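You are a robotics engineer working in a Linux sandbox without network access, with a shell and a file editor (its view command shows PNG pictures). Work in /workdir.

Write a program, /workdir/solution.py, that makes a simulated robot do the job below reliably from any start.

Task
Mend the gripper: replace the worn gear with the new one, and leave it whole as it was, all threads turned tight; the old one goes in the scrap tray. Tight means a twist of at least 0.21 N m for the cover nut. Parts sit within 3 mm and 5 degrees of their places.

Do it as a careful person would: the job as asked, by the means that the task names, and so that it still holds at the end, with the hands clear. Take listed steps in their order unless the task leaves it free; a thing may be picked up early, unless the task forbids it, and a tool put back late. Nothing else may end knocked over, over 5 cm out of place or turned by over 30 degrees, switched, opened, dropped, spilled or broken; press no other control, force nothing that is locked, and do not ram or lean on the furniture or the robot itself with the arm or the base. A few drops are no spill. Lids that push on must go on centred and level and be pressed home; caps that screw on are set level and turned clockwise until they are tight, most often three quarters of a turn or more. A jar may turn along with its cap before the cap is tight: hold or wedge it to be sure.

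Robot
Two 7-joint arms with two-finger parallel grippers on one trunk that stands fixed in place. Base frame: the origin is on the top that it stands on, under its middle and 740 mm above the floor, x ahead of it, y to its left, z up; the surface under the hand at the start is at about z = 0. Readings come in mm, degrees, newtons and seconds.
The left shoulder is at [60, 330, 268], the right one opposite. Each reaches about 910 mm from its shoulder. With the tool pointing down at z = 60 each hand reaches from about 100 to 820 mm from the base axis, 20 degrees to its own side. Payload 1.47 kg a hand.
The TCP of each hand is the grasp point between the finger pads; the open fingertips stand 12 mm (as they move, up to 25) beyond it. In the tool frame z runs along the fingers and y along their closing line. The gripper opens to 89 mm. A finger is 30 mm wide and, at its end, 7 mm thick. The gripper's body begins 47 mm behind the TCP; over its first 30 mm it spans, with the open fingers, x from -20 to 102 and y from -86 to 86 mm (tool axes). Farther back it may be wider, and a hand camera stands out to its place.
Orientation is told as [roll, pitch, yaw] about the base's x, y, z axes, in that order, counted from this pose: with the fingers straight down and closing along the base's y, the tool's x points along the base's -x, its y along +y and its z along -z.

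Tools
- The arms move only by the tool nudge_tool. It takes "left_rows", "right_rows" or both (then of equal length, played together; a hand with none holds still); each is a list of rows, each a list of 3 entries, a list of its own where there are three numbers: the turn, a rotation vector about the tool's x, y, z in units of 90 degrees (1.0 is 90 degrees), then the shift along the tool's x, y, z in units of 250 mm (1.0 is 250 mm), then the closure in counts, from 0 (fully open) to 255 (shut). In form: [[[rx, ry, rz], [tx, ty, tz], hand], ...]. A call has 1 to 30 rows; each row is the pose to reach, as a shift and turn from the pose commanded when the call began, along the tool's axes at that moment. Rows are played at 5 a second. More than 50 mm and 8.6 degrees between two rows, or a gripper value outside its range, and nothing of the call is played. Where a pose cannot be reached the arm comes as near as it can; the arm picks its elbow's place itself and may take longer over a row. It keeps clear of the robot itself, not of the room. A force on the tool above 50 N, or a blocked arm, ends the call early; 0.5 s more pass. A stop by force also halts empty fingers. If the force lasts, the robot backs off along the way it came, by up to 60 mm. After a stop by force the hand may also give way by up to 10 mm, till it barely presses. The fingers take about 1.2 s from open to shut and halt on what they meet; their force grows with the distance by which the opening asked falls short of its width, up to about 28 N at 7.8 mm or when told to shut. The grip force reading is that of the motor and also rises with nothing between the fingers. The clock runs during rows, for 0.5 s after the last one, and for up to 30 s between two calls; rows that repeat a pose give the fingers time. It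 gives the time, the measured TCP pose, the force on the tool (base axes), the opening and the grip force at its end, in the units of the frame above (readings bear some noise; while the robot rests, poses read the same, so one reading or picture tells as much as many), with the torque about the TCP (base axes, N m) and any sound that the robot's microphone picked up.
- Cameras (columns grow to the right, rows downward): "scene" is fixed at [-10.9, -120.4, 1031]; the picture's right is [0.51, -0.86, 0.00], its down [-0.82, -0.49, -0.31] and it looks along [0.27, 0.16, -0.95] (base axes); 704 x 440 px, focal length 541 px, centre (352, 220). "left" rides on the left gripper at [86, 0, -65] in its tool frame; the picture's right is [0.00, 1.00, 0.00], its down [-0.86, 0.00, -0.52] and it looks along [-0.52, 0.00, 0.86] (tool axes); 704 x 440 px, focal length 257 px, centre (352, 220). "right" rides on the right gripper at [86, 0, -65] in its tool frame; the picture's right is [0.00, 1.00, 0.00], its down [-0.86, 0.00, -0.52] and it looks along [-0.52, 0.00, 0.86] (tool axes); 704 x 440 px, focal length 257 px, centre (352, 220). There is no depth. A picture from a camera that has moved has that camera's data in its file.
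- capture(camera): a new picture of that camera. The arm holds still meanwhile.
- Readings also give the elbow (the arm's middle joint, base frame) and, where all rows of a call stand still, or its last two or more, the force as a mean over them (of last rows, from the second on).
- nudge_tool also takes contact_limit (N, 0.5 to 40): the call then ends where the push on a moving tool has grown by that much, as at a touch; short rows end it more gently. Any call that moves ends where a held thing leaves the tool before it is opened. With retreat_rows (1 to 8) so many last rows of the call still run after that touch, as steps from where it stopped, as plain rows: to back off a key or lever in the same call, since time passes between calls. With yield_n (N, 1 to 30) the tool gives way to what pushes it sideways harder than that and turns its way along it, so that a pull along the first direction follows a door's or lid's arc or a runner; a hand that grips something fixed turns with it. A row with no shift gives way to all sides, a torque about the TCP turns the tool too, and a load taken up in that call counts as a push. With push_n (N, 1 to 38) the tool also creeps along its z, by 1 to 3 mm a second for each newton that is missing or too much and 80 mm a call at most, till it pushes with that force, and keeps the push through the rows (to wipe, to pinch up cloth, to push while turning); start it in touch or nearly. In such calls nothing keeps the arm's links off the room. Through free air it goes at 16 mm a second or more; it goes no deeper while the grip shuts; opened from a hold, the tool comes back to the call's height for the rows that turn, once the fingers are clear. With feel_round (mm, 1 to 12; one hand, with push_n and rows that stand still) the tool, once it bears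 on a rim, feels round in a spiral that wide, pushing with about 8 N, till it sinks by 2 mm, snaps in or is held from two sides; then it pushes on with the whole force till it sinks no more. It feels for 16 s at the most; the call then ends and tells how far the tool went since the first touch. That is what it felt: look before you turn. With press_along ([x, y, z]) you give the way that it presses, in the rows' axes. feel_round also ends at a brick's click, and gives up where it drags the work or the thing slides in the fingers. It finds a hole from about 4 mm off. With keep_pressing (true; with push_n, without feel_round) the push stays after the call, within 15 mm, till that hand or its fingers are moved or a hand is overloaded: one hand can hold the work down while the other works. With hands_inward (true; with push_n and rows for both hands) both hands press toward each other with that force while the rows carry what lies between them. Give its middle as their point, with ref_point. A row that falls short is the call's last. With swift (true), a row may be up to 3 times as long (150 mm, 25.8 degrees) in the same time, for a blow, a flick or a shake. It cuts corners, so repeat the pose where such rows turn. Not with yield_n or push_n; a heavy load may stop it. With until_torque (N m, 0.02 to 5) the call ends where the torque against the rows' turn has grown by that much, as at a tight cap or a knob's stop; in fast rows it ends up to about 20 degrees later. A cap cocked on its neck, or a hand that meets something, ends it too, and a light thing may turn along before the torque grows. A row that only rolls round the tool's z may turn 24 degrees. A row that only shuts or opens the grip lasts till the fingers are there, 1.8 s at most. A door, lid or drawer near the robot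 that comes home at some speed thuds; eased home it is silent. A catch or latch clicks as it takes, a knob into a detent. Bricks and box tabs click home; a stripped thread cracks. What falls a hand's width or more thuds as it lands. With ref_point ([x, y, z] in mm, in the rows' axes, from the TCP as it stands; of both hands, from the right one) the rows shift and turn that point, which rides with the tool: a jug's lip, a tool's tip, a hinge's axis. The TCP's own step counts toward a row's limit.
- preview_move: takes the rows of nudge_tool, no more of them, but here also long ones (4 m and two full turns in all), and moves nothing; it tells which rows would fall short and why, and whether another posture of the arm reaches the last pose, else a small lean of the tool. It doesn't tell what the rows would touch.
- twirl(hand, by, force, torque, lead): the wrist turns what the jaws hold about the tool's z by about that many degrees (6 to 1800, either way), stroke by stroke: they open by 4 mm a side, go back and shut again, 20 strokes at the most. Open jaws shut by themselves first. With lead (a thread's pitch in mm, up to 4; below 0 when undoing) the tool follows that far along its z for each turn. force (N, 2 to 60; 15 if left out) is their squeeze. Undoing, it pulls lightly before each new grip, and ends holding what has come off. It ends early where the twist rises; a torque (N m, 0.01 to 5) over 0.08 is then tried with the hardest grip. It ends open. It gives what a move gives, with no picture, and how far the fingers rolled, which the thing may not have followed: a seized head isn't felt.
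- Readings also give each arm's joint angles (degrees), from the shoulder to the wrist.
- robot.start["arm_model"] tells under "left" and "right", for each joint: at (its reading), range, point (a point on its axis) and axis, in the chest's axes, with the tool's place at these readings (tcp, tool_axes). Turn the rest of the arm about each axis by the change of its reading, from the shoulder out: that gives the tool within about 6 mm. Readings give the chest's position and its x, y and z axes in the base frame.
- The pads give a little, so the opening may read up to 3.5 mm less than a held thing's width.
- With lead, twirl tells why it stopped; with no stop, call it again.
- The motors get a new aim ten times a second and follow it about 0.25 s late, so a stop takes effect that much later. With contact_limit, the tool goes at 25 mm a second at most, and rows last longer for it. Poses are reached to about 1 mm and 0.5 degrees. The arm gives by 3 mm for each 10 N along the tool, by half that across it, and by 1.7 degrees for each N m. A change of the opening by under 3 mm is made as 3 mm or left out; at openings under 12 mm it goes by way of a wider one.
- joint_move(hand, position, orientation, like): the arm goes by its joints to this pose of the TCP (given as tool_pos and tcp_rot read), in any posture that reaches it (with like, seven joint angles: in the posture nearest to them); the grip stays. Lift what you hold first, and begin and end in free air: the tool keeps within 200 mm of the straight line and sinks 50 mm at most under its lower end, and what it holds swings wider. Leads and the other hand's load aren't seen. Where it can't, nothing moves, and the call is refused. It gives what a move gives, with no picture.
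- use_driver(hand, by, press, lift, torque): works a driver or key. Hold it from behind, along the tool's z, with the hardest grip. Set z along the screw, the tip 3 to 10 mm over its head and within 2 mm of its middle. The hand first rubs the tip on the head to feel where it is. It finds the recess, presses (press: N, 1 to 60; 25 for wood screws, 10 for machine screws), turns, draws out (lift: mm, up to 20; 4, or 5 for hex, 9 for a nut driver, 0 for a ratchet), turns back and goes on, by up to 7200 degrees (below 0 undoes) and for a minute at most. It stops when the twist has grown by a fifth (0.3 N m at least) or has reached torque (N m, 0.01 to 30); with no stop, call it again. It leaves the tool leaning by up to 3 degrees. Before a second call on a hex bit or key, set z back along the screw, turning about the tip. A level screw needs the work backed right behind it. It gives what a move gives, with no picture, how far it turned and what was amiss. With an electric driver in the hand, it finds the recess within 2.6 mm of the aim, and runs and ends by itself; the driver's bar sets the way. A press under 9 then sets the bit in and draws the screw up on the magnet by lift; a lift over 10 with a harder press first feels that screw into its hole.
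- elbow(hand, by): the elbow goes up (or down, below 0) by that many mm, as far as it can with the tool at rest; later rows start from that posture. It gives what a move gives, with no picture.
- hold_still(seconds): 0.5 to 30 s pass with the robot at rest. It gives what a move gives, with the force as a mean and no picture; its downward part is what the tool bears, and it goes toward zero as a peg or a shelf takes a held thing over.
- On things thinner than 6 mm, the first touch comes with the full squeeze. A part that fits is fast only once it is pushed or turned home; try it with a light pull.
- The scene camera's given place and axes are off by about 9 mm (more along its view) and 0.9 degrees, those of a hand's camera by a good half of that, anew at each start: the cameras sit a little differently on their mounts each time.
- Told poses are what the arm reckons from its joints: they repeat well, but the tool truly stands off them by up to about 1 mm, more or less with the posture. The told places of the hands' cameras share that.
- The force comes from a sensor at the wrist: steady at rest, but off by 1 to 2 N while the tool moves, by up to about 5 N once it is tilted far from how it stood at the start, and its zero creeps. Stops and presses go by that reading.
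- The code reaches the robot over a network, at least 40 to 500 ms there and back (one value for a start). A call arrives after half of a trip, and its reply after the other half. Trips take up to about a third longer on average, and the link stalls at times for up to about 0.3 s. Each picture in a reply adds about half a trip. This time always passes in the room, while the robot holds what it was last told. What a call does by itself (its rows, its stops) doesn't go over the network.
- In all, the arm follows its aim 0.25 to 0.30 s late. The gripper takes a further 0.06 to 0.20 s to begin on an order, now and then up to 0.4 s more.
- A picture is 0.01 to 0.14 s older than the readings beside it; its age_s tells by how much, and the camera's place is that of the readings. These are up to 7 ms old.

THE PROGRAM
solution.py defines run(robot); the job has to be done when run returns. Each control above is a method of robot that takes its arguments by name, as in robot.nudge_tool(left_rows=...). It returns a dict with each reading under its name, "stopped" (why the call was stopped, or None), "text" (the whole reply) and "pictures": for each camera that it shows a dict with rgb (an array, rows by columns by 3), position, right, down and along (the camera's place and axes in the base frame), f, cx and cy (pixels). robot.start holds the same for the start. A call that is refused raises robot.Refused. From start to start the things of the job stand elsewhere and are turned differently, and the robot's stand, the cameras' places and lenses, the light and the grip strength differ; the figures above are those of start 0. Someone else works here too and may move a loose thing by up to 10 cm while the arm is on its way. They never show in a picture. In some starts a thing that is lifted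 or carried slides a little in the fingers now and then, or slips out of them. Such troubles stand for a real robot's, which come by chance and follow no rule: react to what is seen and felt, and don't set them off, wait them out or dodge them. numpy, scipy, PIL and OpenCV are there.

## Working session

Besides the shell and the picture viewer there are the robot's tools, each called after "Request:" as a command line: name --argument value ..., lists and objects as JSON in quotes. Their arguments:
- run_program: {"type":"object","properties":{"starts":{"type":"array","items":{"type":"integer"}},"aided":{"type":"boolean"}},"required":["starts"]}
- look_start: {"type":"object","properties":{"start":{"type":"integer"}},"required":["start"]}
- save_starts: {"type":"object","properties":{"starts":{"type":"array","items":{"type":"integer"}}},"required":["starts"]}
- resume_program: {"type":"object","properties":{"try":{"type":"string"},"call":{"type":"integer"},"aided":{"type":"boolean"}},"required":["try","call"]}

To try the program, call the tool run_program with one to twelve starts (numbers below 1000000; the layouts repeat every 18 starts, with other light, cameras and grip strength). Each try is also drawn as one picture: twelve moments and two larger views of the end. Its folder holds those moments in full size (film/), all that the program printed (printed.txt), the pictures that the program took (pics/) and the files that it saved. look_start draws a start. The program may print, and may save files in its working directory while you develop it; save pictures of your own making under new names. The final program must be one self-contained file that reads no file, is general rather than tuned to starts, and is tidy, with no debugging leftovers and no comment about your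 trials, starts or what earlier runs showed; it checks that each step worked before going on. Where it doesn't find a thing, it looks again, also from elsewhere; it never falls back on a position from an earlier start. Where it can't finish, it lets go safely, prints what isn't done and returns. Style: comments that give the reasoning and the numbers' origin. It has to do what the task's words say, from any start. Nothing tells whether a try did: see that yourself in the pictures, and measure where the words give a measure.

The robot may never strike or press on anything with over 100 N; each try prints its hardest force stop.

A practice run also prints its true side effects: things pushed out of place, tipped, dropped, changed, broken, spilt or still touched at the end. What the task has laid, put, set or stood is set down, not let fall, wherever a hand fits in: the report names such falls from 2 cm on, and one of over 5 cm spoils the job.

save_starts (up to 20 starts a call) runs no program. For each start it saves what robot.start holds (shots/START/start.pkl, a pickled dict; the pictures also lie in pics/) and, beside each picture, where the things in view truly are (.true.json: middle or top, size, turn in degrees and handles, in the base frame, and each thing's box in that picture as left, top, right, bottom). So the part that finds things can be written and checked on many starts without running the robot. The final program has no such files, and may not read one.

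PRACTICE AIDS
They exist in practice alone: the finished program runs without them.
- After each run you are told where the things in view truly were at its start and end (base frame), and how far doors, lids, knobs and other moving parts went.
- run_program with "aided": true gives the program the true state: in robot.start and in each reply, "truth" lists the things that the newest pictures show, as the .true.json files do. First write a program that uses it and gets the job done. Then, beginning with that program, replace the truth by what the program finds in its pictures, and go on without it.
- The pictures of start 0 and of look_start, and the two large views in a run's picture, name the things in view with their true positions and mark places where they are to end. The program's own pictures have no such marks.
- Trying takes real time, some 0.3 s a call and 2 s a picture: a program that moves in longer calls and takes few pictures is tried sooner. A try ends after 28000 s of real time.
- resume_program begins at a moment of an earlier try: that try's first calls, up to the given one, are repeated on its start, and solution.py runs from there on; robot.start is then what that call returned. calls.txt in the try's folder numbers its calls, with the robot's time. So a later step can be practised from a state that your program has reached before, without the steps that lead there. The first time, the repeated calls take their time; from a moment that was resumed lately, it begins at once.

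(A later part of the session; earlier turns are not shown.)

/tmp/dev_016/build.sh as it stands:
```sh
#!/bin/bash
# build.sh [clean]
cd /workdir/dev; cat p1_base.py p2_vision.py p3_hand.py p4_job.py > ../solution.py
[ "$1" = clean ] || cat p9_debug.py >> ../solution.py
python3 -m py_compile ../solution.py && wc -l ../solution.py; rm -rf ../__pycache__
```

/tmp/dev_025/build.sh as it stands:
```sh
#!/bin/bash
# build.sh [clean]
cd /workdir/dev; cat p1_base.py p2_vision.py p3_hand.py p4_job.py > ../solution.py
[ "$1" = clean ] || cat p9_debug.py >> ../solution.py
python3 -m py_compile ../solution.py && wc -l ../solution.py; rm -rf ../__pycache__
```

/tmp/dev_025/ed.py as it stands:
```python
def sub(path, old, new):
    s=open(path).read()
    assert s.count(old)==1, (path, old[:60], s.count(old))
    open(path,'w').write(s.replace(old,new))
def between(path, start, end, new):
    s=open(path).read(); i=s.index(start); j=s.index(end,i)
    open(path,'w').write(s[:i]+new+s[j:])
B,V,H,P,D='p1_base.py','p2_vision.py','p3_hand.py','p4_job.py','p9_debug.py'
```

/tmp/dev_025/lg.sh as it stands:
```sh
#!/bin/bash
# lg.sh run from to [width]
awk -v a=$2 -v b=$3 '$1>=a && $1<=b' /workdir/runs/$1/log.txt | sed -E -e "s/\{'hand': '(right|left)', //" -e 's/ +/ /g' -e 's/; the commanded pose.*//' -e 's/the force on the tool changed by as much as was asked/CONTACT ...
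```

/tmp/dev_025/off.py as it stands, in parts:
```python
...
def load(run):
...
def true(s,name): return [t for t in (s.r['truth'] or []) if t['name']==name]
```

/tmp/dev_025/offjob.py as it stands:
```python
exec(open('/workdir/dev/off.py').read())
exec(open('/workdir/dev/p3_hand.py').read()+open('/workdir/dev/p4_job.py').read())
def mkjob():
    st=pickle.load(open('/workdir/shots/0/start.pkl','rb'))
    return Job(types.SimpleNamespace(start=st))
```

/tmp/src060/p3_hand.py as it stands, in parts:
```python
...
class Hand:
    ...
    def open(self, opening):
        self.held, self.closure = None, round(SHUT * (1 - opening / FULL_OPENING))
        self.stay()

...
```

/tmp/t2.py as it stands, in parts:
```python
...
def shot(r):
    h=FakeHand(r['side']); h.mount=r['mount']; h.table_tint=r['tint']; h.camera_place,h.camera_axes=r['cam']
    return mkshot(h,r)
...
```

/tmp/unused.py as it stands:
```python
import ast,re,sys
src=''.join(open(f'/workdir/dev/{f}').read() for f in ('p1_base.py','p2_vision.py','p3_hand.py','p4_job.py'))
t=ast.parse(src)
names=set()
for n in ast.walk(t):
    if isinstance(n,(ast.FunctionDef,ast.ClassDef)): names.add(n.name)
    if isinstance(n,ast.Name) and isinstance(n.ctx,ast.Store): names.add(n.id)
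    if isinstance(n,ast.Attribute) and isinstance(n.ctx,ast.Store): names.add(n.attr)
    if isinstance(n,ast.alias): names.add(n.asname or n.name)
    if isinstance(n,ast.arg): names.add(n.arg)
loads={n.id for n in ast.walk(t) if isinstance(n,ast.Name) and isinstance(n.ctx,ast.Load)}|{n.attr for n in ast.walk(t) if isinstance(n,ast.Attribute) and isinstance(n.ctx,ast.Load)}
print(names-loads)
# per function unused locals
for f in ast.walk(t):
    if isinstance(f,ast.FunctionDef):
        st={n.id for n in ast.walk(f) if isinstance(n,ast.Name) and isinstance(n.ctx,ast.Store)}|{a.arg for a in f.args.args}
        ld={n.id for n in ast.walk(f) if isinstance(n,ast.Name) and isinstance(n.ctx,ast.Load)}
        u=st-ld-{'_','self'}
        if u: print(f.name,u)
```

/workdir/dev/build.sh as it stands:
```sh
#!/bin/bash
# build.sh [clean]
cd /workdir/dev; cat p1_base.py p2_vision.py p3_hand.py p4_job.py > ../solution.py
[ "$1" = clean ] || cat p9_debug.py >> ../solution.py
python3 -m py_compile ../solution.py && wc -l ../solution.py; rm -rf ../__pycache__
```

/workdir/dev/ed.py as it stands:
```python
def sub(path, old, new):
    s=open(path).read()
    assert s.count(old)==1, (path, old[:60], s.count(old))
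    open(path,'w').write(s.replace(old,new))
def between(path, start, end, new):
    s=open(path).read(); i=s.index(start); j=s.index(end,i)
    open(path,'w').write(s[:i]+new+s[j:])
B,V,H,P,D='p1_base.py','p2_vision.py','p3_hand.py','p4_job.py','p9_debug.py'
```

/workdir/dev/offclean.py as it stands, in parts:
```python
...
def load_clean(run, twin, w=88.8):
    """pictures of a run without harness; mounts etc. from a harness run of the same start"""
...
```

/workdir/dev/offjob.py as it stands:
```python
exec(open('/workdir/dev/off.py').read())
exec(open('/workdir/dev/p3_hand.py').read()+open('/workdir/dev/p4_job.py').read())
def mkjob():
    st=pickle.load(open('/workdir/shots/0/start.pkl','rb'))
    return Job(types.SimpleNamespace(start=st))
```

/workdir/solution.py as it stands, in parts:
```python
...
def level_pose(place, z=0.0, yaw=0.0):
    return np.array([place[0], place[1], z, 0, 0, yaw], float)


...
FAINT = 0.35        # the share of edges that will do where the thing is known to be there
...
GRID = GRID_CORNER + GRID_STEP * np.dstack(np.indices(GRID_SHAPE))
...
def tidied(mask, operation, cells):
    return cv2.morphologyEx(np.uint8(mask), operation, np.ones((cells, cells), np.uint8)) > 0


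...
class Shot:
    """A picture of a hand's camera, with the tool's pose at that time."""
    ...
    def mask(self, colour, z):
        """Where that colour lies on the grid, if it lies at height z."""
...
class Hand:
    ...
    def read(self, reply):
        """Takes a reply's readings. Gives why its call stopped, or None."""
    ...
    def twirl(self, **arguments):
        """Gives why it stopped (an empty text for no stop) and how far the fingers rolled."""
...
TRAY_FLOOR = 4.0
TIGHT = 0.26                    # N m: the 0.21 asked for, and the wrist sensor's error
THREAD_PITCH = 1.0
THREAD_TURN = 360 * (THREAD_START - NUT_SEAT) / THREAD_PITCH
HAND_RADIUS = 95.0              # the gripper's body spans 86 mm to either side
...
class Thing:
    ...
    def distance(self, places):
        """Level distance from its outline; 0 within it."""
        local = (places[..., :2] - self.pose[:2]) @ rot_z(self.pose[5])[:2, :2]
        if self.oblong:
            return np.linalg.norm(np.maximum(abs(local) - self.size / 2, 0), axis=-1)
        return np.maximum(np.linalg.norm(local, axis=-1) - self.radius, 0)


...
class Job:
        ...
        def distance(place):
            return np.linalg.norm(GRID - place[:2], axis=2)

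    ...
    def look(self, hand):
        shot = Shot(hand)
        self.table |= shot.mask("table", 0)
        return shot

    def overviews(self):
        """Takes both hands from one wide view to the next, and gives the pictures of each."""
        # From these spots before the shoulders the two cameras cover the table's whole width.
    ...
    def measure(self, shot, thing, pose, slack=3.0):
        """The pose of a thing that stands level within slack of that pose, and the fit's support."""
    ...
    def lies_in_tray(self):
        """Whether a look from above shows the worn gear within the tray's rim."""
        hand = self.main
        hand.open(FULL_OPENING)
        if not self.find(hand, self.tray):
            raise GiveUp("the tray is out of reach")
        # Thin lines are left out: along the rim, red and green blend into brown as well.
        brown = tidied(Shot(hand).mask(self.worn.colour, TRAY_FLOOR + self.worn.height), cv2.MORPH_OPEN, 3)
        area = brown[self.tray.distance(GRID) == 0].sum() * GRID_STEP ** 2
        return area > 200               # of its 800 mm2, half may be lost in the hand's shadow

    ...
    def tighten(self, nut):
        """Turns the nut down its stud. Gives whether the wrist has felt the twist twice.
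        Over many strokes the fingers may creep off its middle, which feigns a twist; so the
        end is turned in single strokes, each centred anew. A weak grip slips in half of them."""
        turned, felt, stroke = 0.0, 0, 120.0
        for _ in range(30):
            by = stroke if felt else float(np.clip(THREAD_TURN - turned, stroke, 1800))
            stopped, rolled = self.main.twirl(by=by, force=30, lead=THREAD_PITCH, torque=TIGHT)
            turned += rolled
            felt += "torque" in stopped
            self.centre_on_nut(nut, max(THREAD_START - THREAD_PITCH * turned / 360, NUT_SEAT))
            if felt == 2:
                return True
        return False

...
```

View /workdir/runs/066_start157/film.png

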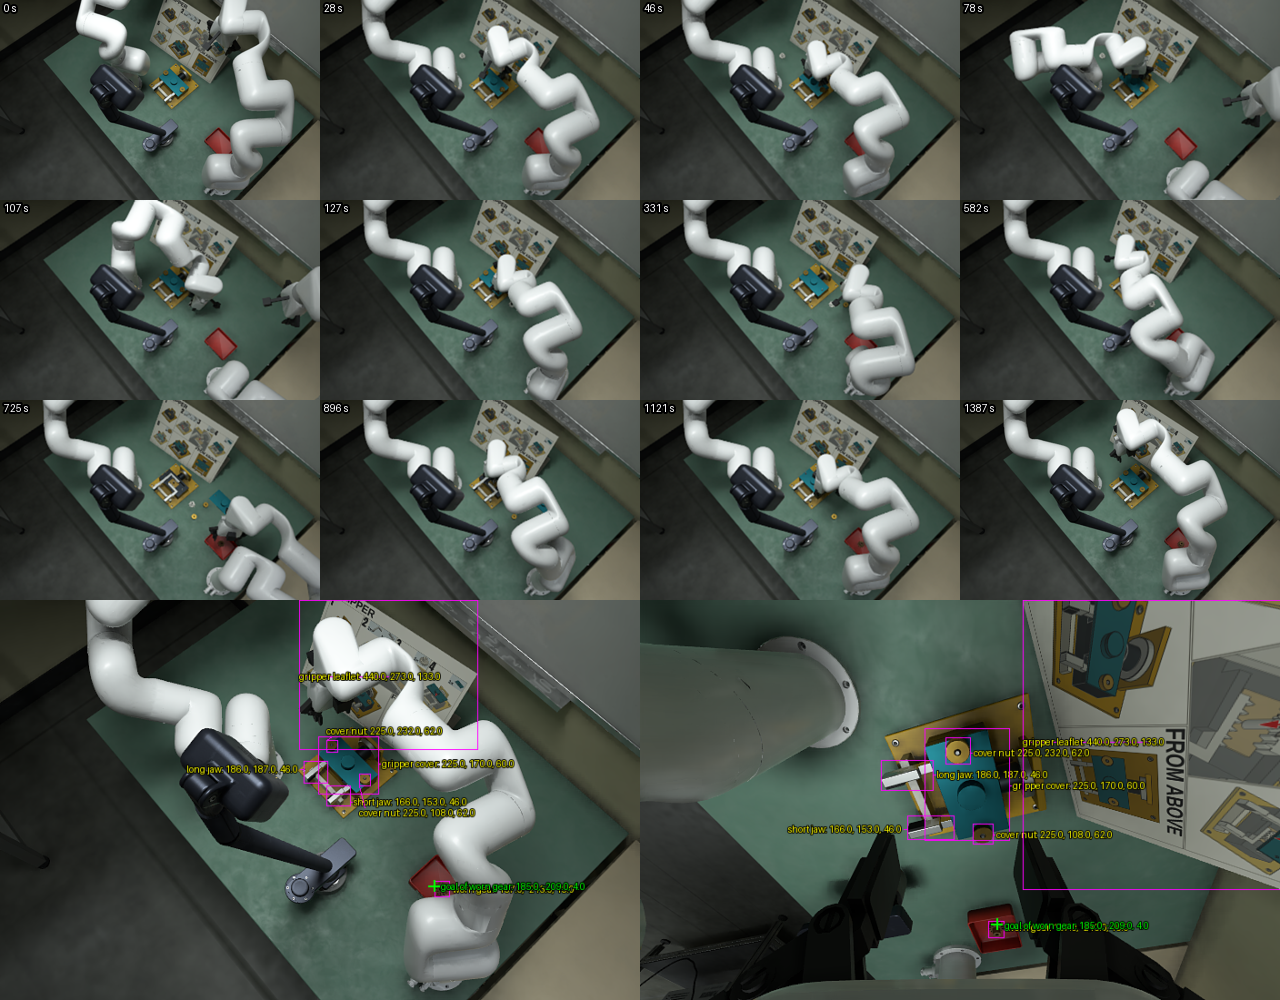

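View /tmp/tray.png

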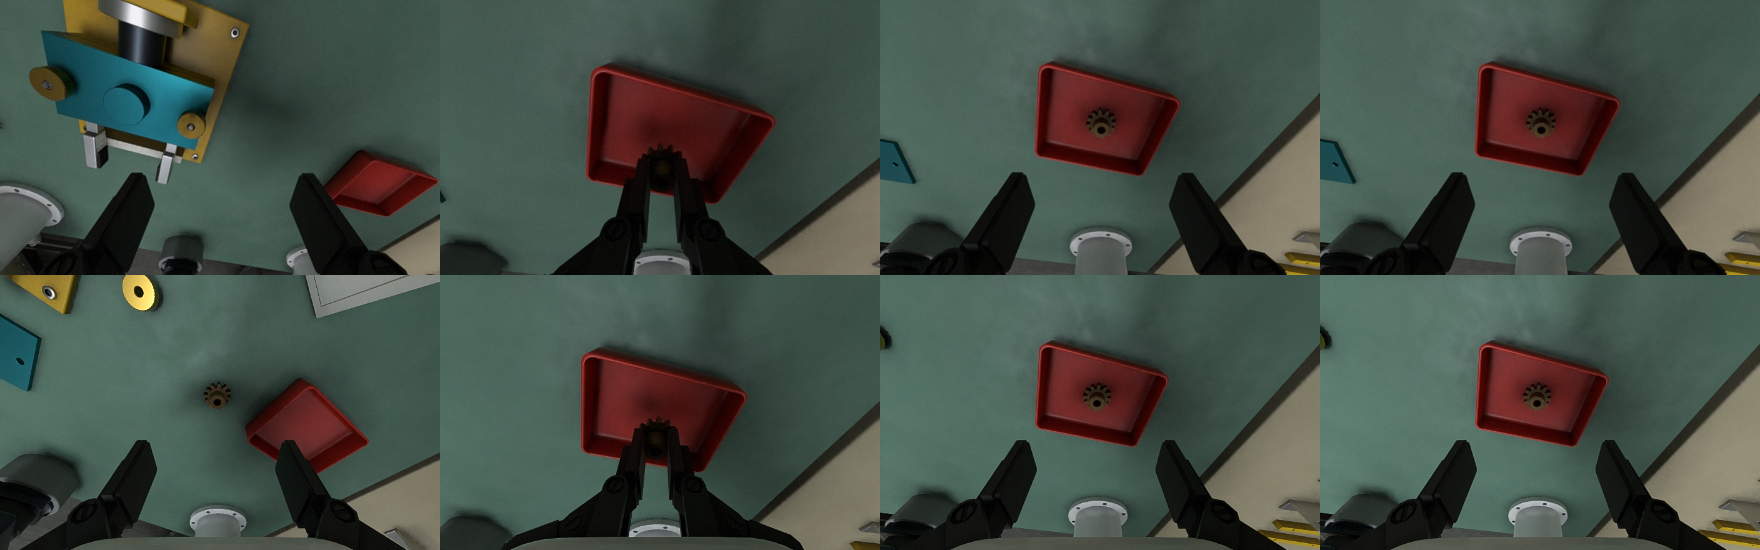

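```bash
cd /workdir/runs; python3 - <<'EOF'
import cv2,glob,numpy as np
d='066_start157'
fs=[f for f in sorted(glob.glob(f'{d}/pics/*.png')) if '/000_' not in f]
ns=[l.split()[0] for l in open(d+'/calls.txt') if 'capture' in l]
ims=[]
for f,n in list(zip(fs,ns))[13:43]:
    i=cv2.resize(cv2.imread(f),(352,220),interpolation=cv2.INTER_AREA); cv2.putText(i,n,(4,18),0,.6,(0,255,255),2); ims.append(i)
cv2.imwrite('/tmp/s157.png',np.vstack([np.hstack(ims[k:k+5]) for k in range(0,30,5)]))
EOF
```

```text
(no output)
```

View /tmp/s157.png

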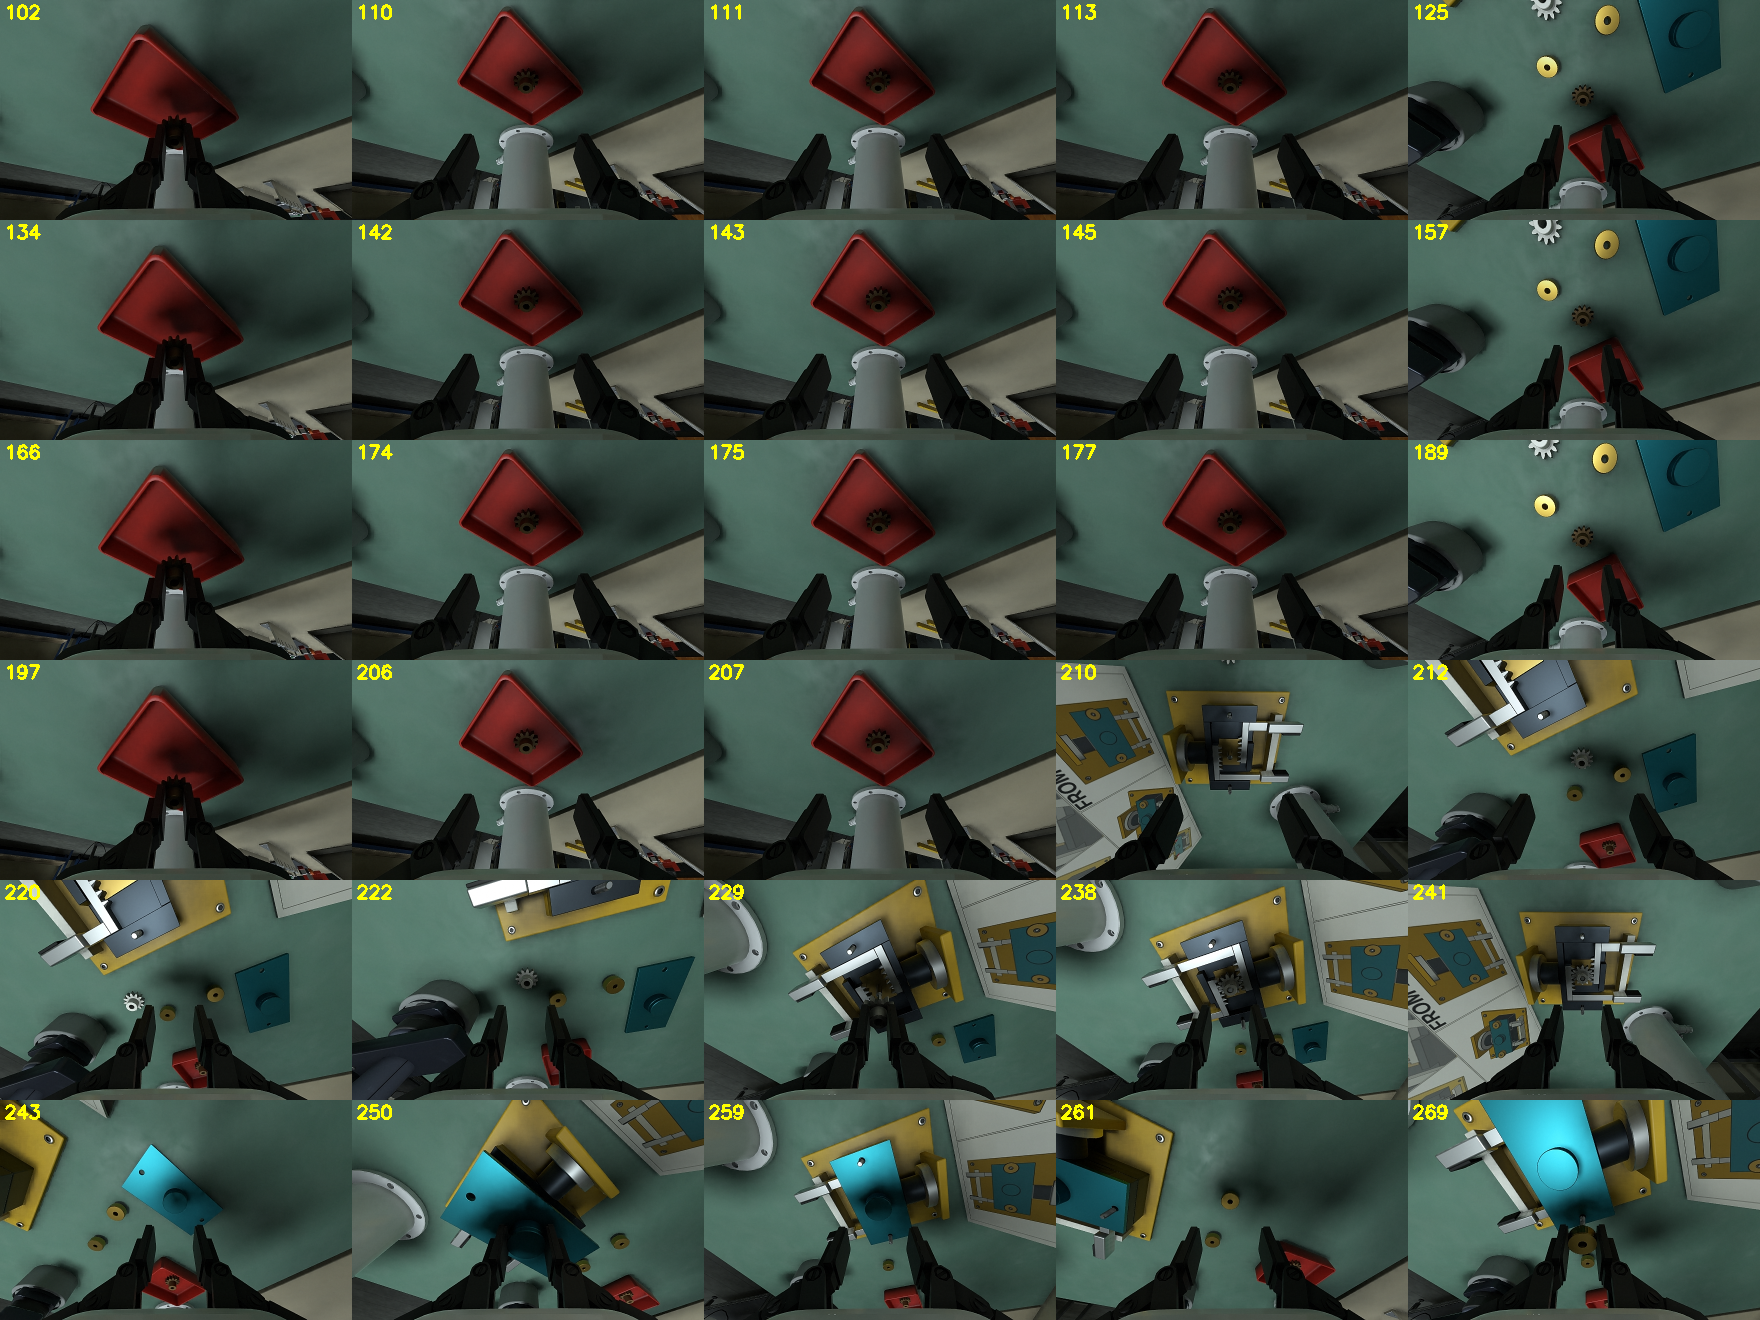

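```bash
cd /workdir; dev/build.sh
```

```text
1582 ../solution.py
```

Request:
run_program --starts '[155,157]' --aided true

```text
start 155: the program ran to its end; ended at 1158 s after 228 calls; force stops 0; side effects: none; picture: runs/067_start155/film.png
truly, at the start (base frame, mm): short jaw middle [316.0, 103.0, 46.0], turned -90.0 degrees; long jaw middle [336.0, 137.0, 46.0], turned -90.0 degrees; new gear middle [201.0, 129.0, 11.0], turned 149.0 degrees; gripper cover middle [375.0, 120.0, 60.0], turned -90.0 degrees; cover nut middle [375.0, 182.0, 63.0], turned -90.0 degrees; cover nut middle [375.0, 58.0, 63.0], turned -90.0 degrees; grip scrap top [335.0, -260.0, 4.0], turned -90.0 degrees; gripper leaflet middle [612.0, 53.0, 133.0], turned -94.0 degrees; scrap tray middle [335.0, -260.0, 15.0], turned -90.0 degrees
truly, at the end (base frame, mm): short jaw middle [316.0, 102.0, 46.0], turned -90.0 degrees; long jaw middle [336.0, 137.0, 46.0], turned -90.0 degrees; new gear middle [375.0, 120.0, 50.0], turned 119.0 degrees; gripper cover middle [375.0, 121.0, 60.0], turned -90.0 degrees; cover nut middle [375.0, 182.0, 62.0], turned 29.0 degrees; cover nut middle [375.0, 58.0, 62.0], turned -8.0 degrees; worn gear middle [335.0, -260.0, 15.0], turned -145.0 degrees; grip scrap top [335.0, -260.0, 4.0], turned -90.0 degrees; gripper leaflet middle [612.0, 53.0, 133.0], turned -94.0 degrees
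The worn gear has slipped out of the fingers.
calls 228 t 1158.2

start 157: the program ran to its end; ended at 1143 s after 214 calls; force stops 0; side effects: none; picture: runs/067_start157/film.png
truly, at the start (base frame, mm): short jaw middle [166.0, 153.0, 46.0], turned -90.0 degrees; long jaw middle [186.0, 187.0, 46.0], turned -90.0 degrees; new gear middle [218.0, 417.0, 11.0], turned 174.0 degrees; gripper cover middle [225.0, 170.0, 60.0], turned -90.0 degrees; cover nut middle [225.0, 232.0, 63.0], turned -90.0 degrees; cover nut middle [225.0, 108.0, 63.0], turned -90.0 degrees; grip scrap top [185.0, -210.0, 4.0], turned -90.0 degrees; gripper leaflet middle [440.0, 273.0, 133.0], turned -81.0 degrees
truly, at the end (base frame, mm): short jaw middle [166.0, 152.0, 46.0], turned -90.0 degrees; long jaw middle [186.0, 187.0, 46.0], turned -90.0 degrees; new gear middle [225.0, 170.0, 50.0], turned 90.0 degrees; gripper cover middle [225.0, 169.0, 60.0], turned -90.0 degrees; cover nut middle [225.0, 232.0, 62.0], turned -128.0 degrees; cover nut middle [225.0, 108.0, 62.0], turned 138.0 degrees; worn gear middle [187.0, -216.0, 15.0], turned -119.0 degrees; grip scrap top [185.0, -210.0, 4.0], turned -90.0 degrees; gripper leaflet middle [440.0, 273.0, 133.0], turned -81.0 degrees
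calls 214 t 1143.2
```

```bash
cd /workdir; cp /tmp/good_066.py solution.py; python3 dev/sum.py 067; dev/lg.sh 067_start155 160 230 330 | grep -E "twirl" | sed -E 's/ q \[[^]]*\]//' ; cd dev; cat offclean.py; cat > /tmp/t_tray.py <<'EOF'
exec(open('/workdir/dev/offjob.py').read())
import os
for d in sorted(glob.glob('/workdir/runs/06[17]_*')+glob.glob('/workdir/runs/05[89]_*')):
    run=os.path.basename(d)
    S=load(run)
    for s in S:
        if s.r['ctx'] and s.r['ctx'][-1]=='lies_in_tray':
            job=mkjob()
            for t in job.things: t.pose=s.r['poses'][t.name]
            brown = tidied(s.mask('brass', TRAY_FLOOR + 8), cv2.MORPH_OPEN, 3)
            area = brown[job.tray.distance(GRID) == 0].sum() * 4
            pose,sup=job.measure(s,job.worn,level_pose(job.worn.pose,TRAY_FLOOR))
            tr=[(t['centre'],t['tilt']) for t in true(s,'worn gear')]
            print(run,s.r['n'],'area',area,'sup %.2f'%sup,pose[:2].round(0),'in' if job.tray.distance(pose)==0 else 'out',tr,flush=True)
EOF
timeout 200 python3 /tmp/t_tray.py
```

```text
067_start155 g 21.7 -880 -910 -550H -910 -900 -530 1060 1060 41T 21T 1080 1080 10T 120 97T
      52:pull_off 76:retrieve 78:hunt 108:lies_in_tray=False
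067_start157 g 28.6 -870 -910 -559 -910 -910 -370H 1050 1050 81T 1T 1080 1080 11T 17T
      25:bring_near 60:pull_off
 184 808.3 . twirl r 0r 'by': 1800.0, 'force': 30, 'lead': 1.0, 'torque': 0.26} p [375.0, 58.1, 85.7] [0.4, 0.4, 71.5] w 41.2 g 0.1 F [-1.1, 0.1, -0.1] Tz -0.01 e 532 fingers rolled: 1060.0 | strokes: 7
 186 878.4 . twirl r 0r 'by': 1100.0, 'force': 30, 'lead': 1.0, 'torque': 0.26} p [375.8, 58.8, 83.6] [-0.1, 0.6, 70.4] w 41.9 g 0.0 F [-1.3, -0.2, -0.6] Tz 0.0 e 531 fingers rolled: 1060.0 | strokes: 7
 188 898.9 . twirl r 0r 'by': 120.0, 'force': 30, 'lead': 1.0, 'torque': 0.26} p [375.2, 58.0, 83.8] [-0.1, 0.0, -152.0] w 41.2 g 0.1 F [-1.2, -0.1, -0.8] Tz -0.01 e 531 fingers rolled: 41.0 | strokes: 2 | stopped: the twist at the wrist rose to the torque asked for
 190 914.6 . twirl r 0r 'by': 120.0, 'force': 30, 'lead': 1.0, 'torque': 0.26} p [375.1, 57.9, 82.4] [0.1, 0.1, -152.8] w 41.9 g 0.0 F [-1.3, -0.3, -1.0] Tz -0.02 e 531 fingers rolled: 21.0 | strokes: 2 | stopped: the twist at the wrist rose to the torque asked for
 210 1009.4 . twirl r 0r 'by': 1800.0, 'force': 30, 'lead': 1.0, 'torque': 0.26} p [375.1, 181.9, 86.4] [0.5, -0.4, 58.0] w 41.2 g 0.0 F [-1.1, -0.3, -0.8] Tz -0.01 e 481 fingers rolled: 1080.0 | strokes: 7
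 213 1081.9 . twirl r 0r 'by': 1080.0, 'force': 30, 'lead': 1.0, 'torque': 0.26} p [375.3, 182.1, 83.0] [0.6, -0.5, 57.6] w 41.2 g 0.1 F [-1.1, -0.3, -1.0] Tz -0.01 e 480 fingers rolled: 1080.0 | strokes: 7
 216 1102.2 . twirl r 0r 'by': 120.0, 'force': 30, 'lead': 1.0, 'torque': 0.26} p [375.2, 182.1, 83.4] [0.1, -0.1, -145.8] w 41.2 g 0.1 F [-1.0, -0.4, -1.0] Tz -0.01 e 478 fingers rolled: 10.0 | strokes: 2 | stopped: the twist at the wrist rose to the torque asked for
 218 1122.1 . twirl r 0r 'by': 120.0, 'force': 30, 'lead': 1.0, 'torque': 0.26} p [375.4, 180.8, 82.8] [0.1, -0.4, 112.0] w 41.9 g 0.0 F [-1.2, -0.5, -0.8] Tz -0.02 e 481 fingers rolled: 120.0 | strokes: 3
 220 1145.2 . twirl r 0r 'by': 120.0, 'force': 30, 'lead': 1.0, 'torque': 0.26} p [373.8, 183.0, 82.9] [-0.1, 0.2, 132.9] w 41.5 g 0.0 F [-1.1, 0.0, -0.9] Tz -0.01 e 481 fingers rolled: 97.0 | strokes: 3 | stopped: the twist at the wrist rose to the torque asked for
exec(open('/workdir/dev/offjob.py').read())
def load_clean(run, twin, w=88.8):
    """pictures of a run without harness; mounts etc. from a harness run of the same start"""
    rec=pickle.load(open(f'/workdir/runs/{twin}/rec.pkl','rb'))
    last={r['side']:r for r in rec}; out={}
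    for f in sorted(glob.glob(f'/workdir/runs/{run}/pics/*.png')):
        if '/000_' in f: continue
        side=f[:-4].split('_')[-1]; r0=last[side]; pic=json.load(open(f[:-4]+'.json'))
        pic['rgb']=cv2.imread(f)[...,::-1].copy()
        h=FakeHand(side); h.mount=r0['mount']; h.table_tint=r0['tint']; h.camera_place,h.camera_axes=r0['cam']
        R=Rotation.from_matrix(np.c_[pic['right'],pic['down'],pic['along']]).as_matrix()@h.camera_axes.T
        out[int(f.split('/')[-1][:3])]=mkshot(h,dict(pic=pic,p=np.array(pic['position'])-R@h.camera_place,R=R,w=w))
    return out,last
058_start30 137 area 388 sup 0.83 [ 335. -260.] in [([335.0, -260.0, 15.0], 0)]
058_start34 151 area 676 sup 0.80 [ 335. -260.] in [([335.0, -260.0, 15.0], 0)]
058_start36 158 area 0 sup 0.47 [313. -23.] out [([311.0, -20.0, 11.0], 0)]
058_start36 179 area 0 sup 0.81 [315. -51.] out [([312.0, -46.0, 11.0], 0)]
058_start36 198 area 412 sup 0.89 [ 335. -260.] in [([335.0, -260.0, 15.0], 0)]
058_start40 179 area 664 sup 0.85 [ 236. -260.] in [([236.0, -260.0, 15.0], 0)]
058_start42 107 area 0 sup 0.00 [ 357. -177.] out []
058_start42 126 area 416 sup 0.86 [ 235. -260.] in [([236.0, -260.0, 15.0], 0)]
058_start43 113 area 564 sup 0.81 [ 238. -259.] in [([238.0, -259.0, 15.0], 0)]
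058_start44 199 area 424 sup 0.84 [ 239. -262.] in [([238.0, -260.0, 15.0], 0)]
058_start45 144 area 740 sup 0.62 [ 335. -260.] in [([335.0, -260.0, 15.0], 0)]
058_start46 168 area 0 sup 0.00 [ 391. -174.] out []
058_start46 187 area 592 sup 0.82 [ 236. -260.] in [([236.0, -260.0, 15.0], 0)]
058_start47 97 area 468 sup 0.87 [ 334. -260.] in [([335.0, -260.0, 15.0], 0)]
058_start48 152 area 0 sup 0.87 [ 299. -109.] out [([296.0, -106.0, 11.0], 0)]
058_start48 171 area 388 sup 0.82 [ 335. -260.] in [([335.0, -260.0, 15.0], 0)]
059_start47 128 area 0 sup 0.00 [215.  61.] out []
059_start47 149 area 0 sup 0.80 [266. -70.] out [([263.0, -66.0, 11.0], 0)]
059_start47 177 area 0 sup 0.79 [ 267. -111.] out [([263.0, -109.0, 11.0], 0)]
059_start47 196 area 388 sup 0.87 [ 334. -260.] in [([335.0, -260.0, 15.0], 0)]
059_start49 138 area 472 sup 0.55 [ 188. -211.] in [([188.0, -212.0, 15.0], 0)]
059_start50 166 area 492 sup 0.74 [ 334. -260.] in [([334.0, -261.0, 15.0], 0)]
059_start51 184 area 472 sup 0.82 [ 236. -215.] in [([237.0, -215.0, 15.0], 0)]
059_start52 148 area 0 sup 0.00 [307. -25.] out [([310.0, -22.0, 11.0], 0)]
059_start52 176 area 0 sup 0.05 [308. -23.] out [([311.0, -23.0, 11.0], 0)]
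059_start52 195 area 572 sup 0.80 [ 334. -261.] in [([335.0, -260.0, 15.0], 0)]
059_start53 107 area 688 sup 0.58 [ 236. -260.] in [([236.0, -260.0, 15.0], 0)]
059_start54 111 area 636 sup 0.79 [ 336. -260.] in [([335.0, -260.0, 15.0], 0)]
059_start55 259 area 0 sup 0.73 [ 433. -528.] out [([428.0, -530.0, 11.0], 0)]
059_start55 278 area 444 sup 0.79 [ 563. -371.] in [([563.0, -371.0, 15.0], 0)]
059_start56 130 area 800 sup 0.73 [ 225. -269.] in [([226.0, -269.0, 15.0], 0)]
059_start57 105 area 568 sup 0.80 [ 237. -259.] in [([236.0, -259.0, 15.0], 0)]
059_start58 149 area 0 sup 0.00 [ 425. -299.] out []
059_start58 168 area 404 sup 0.87 [ 236. -259.] in [([236.0, -259.0, 15.0], 0)]
059_start59 169 area 552 sup 0.76 [ 236. -260.] in [([236.0, -260.0, 15.0], 0)]
061_start54 125 area 588 sup 0.82 [ 335. -261.] in [([335.0, -261.0, 15.0], 0)]
061_start58 183 area 592 sup 0.89 [ 231. -263.] in [([231.0, -263.0, 15.0], 0)]
061_start60 125 area 768 sup 0.32 [ 224. -246.] in [([225.0, -247.0, 17.0], 121)]
061_start61 114 area 596 sup 0.64 [ 238. -259.] in [([238.0, -259.0, 15.0], 0)]
061_start62 99 area 596 sup 0.81 [ 229. -258.] in [([229.0, -258.0, 15.0], 0)]
061_start63 235 area 496 sup 0.77 [ 335. -261.] in [([335.0, -260.0, 15.0], 0)]
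061_start64 142 area 0 sup 0.00 [377. -51.] out []
061_start64 164 area 0 sup 0.00 [384. -48.] out []
061_start64 183 area 708 sup 0.67 [ 237. -259.] in [([237.0, -259.0, 15.0], 0)]
061_start65 89 area 592 sup 0.83 [ 335. -260.] in [([335.0, -260.0, 15.0], 0)]
061_start66 136 area 584 sup 0.81 [ 333. -261.] in [([333.0, -260.0, 15.0], 0)]
061_start67 172 area 484 sup 0.72 [ 188. -211.] in [([189.0, -211.0, 15.0], 0)]
061_start68 160 area 0 sup 0.00 [428. -79.] out []
061_start68 180 area 0 sup 0.00 [421. -75.] out []
061_start68 199 area 532 sup 0.82 [ 335. -259.] in [([335.0, -259.0, 15.0], 0)]
067_start155 108 area 0 sup 0.00 [215.  71.] out []
067_start155 127 area 624 sup 0.83 [ 334. -260.] in [([335.0, -260.0, 15.0], 0)]
067_start157 113 area 280 sup 0.88 [ 186. -216.] in [([187.0, -216.0, 15.0], 0)]
```

```bash
cd /workdir/dev; python3 - <<'EOF'
exec(open('ed.py').read())
sub(P,'''        """Whether a look from above shows the worn gear within the tray's rim."""
''','''        """Whether a look from above shows the worn gear within the tray's rim: by its edges,
        which show in the hand's shadow too, or else, as when it has tumbled, by its colour."""
''')
sub(P,'''        # Thin lines are left out: along the rim, red and green blend into brown as well.
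        brown = tidied(Shot(hand).mask(''','''        shot = Shot(hand)
        pose, support = self.measure(shot, self.worn, level_pose(self.worn.pose, TRAY_FLOOR))
        if support > FAINT and self.tray.distance(pose) == 0:
            return True
        # Thin lines are left out: along the rim, red and green blend into brown as well.
        brown = tidied(shot.mask(''')
sub(P,'''        end is turned in single strokes, each centred anew. A weak grip slips in half of them."""
        turned, felt, stroke = 0.0, 0, 120.0
        for _ in range(30):
            by = stroke if felt else float(np.clip(THREAD_TURN - turned, stroke, 1800))
            stopped, rolled = self.main.twirl(by=by, force=30, lead=THREAD_PITCH, torque=TIGHT)
''','''        end is turned in single strokes, each centred anew. A weak grip slips in many of them."""
        turned, felt, stroke = 0.0, 0, 120.0
        for torque in [TIGHT] * 15 + [JUST_TIGHT] * 15:
            by = stroke if felt else float(np.clip(THREAD_TURN - turned, stroke, 1800))
            stopped, rolled = self.main.twirl(by=by, force=30, lead=THREAD_PITCH, torque=torque)
''')
sub(H if 'TIGHT = 0.26' in open(H).read() else P,'''and the wrist sensor's error
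''','''and the wrist sensor's error
JUST_TIGHT = 0.24               # with less to spare, for a grip too weak to reach that
''')
EOF
./build.sh clean; python3 /tmp/unused.py; awk 'length>120' ../solution.py | wc -l; diff /tmp/good_066.py ../solution.py
cat > /tmp/t157.py <<'EOF'
exec(open('/workdir/dev/offclean.py').read())
S,last=load_clean('066_start157','067_start157')
ns=[int(l.split()[0]) for l in open('/workdir/runs/066_start157/calls.txt') if 'capture' in l]
shots=dict(zip(ns,S.values())); poses=last['right']['poses']
for n in (111,143,175,207):
    job=mkjob(); job.helper,job.main=job.hands
    for t in job.things: t.pose=poses[t.name]
    job.main.open=lambda *_:None; job.find=lambda *_:True
    globals()['Shot']=lambda hand:shots[n]
    area=tidied(shots[n].mask('brass',12),cv2.MORPH_OPEN,3)[job.tray.distance(GRID)==0].sum()*4
    print(n,'area',area,'support %.2f'%job.measure(shots[n],job.worn,level_pose(job.worn.pose,4))[1],job.lies_in_tray())
EOF
timeout 60 python3 /tmp/t157.py; md5sum ../solution.py
```

```text
1511 ../solution.py
{'_', 'run'}
0
644a645
> JUST_TIGHT = 0.24               # with less to spare, for a grip too weak to reach that
1366c1367,1368
<         """Whether a look from above shows the worn gear within the tray's rim."""
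---
>         """Whether a look from above shows the worn gear within the tray's rim: by its edges,
>         which show in the hand's shadow too, or else, as when it has tumbled, by its colour."""
1370a1373,1376
>         shot = Shot(hand)
>         pose, support = self.measure(shot, self.worn, level_pose(self.worn.pose, TRAY_FLOOR))
>         if support > FAINT and self.tray.distance(pose) == 0:
>             return True
1372c1378
<         brown = tidied(Shot(hand).mask(self.worn.colour, TRAY_FLOOR + self.worn.height), cv2.MORPH_OPEN, 3)
---
>         brown = tidied(shot.mask(self.worn.colour, TRAY_FLOOR + self.worn.height), cv2.MORPH_OPEN, 3)
1442c1448
<         end is turned in single strokes, each centred anew. A weak grip slips in half of them."""
---
>         end is turned in single strokes, each centred anew. A weak grip slips in many of them."""
1444c1450
<         for _ in range(30):
---
>         for torque in [TIGHT] * 15 + [JUST_TIGHT] * 15:
1446c1452
<             stopped, rolled = self.main.twirl(by=by, force=30, lead=THREAD_PITCH, torque=TIGHT)
---
>             stopped, rolled = self.main.twirl(by=by, force=30, lead=THREAD_PITCH, torque=torque)
111 area 204 support 0.85 True
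143 area 200 support 0.26 False
175 area 168 support 0.84 True
207 area 284 support 0.87 True
ecc91d0bf406d67cd70afd56021ddcf9  ../solution.py
```

```bash
cd /workdir; md5sum solution.py /tmp/good_066.py; python3 -m py_compile solution.py && echo ok; diff /tmp/good_066.py solution.py
```

```text
ecc91d0bf406d67cd70afd56021ddcf9  solution.py
e54e57a562e98f103ece1c00070bf885  /tmp/good_066.py
ok
644a645
> JUST_TIGHT = 0.24               # with less to spare, for a grip too weak to reach that
1366c1367,1368
<         """Whether a look from above shows the worn gear within the tray's rim."""
---
>         """Whether a look from above shows the worn gear within the tray's rim: by its edges,
>         which show in the hand's shadow too, or else, as when it has tumbled, by its colour."""
1370a1373,1376
>         shot = Shot(hand)
>         pose, support = self.measure(shot, self.worn, level_pose(self.worn.pose, TRAY_FLOOR))
>         if support > FAINT and self.tray.distance(pose) == 0:
>             return True
1372c1378
<         brown = tidied(Shot(hand).mask(self.worn.colour, TRAY_FLOOR + self.worn.height), cv2.MORPH_OPEN, 3)
---
>         brown = tidied(shot.mask(self.worn.colour, TRAY_FLOOR + self.worn.height), cv2.MORPH_OPEN, 3)
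1442c1448
<         end is turned in single strokes, each centred anew. A weak grip slips in half of them."""
---
>         end is turned in single strokes, each centred anew. A weak grip slips in many of them."""
1444c1450
<         for _ in range(30):
---
>         for torque in [TIGHT] * 15 + [JUST_TIGHT] * 15:
1446c1452
<             stopped, rolled = self.main.twirl(by=by, force=30, lead=THREAD_PITCH, torque=TIGHT)
---
>             stopped, rolled = self.main.twirl(by=by, force=30, lead=THREAD_PITCH, torque=torque)
```

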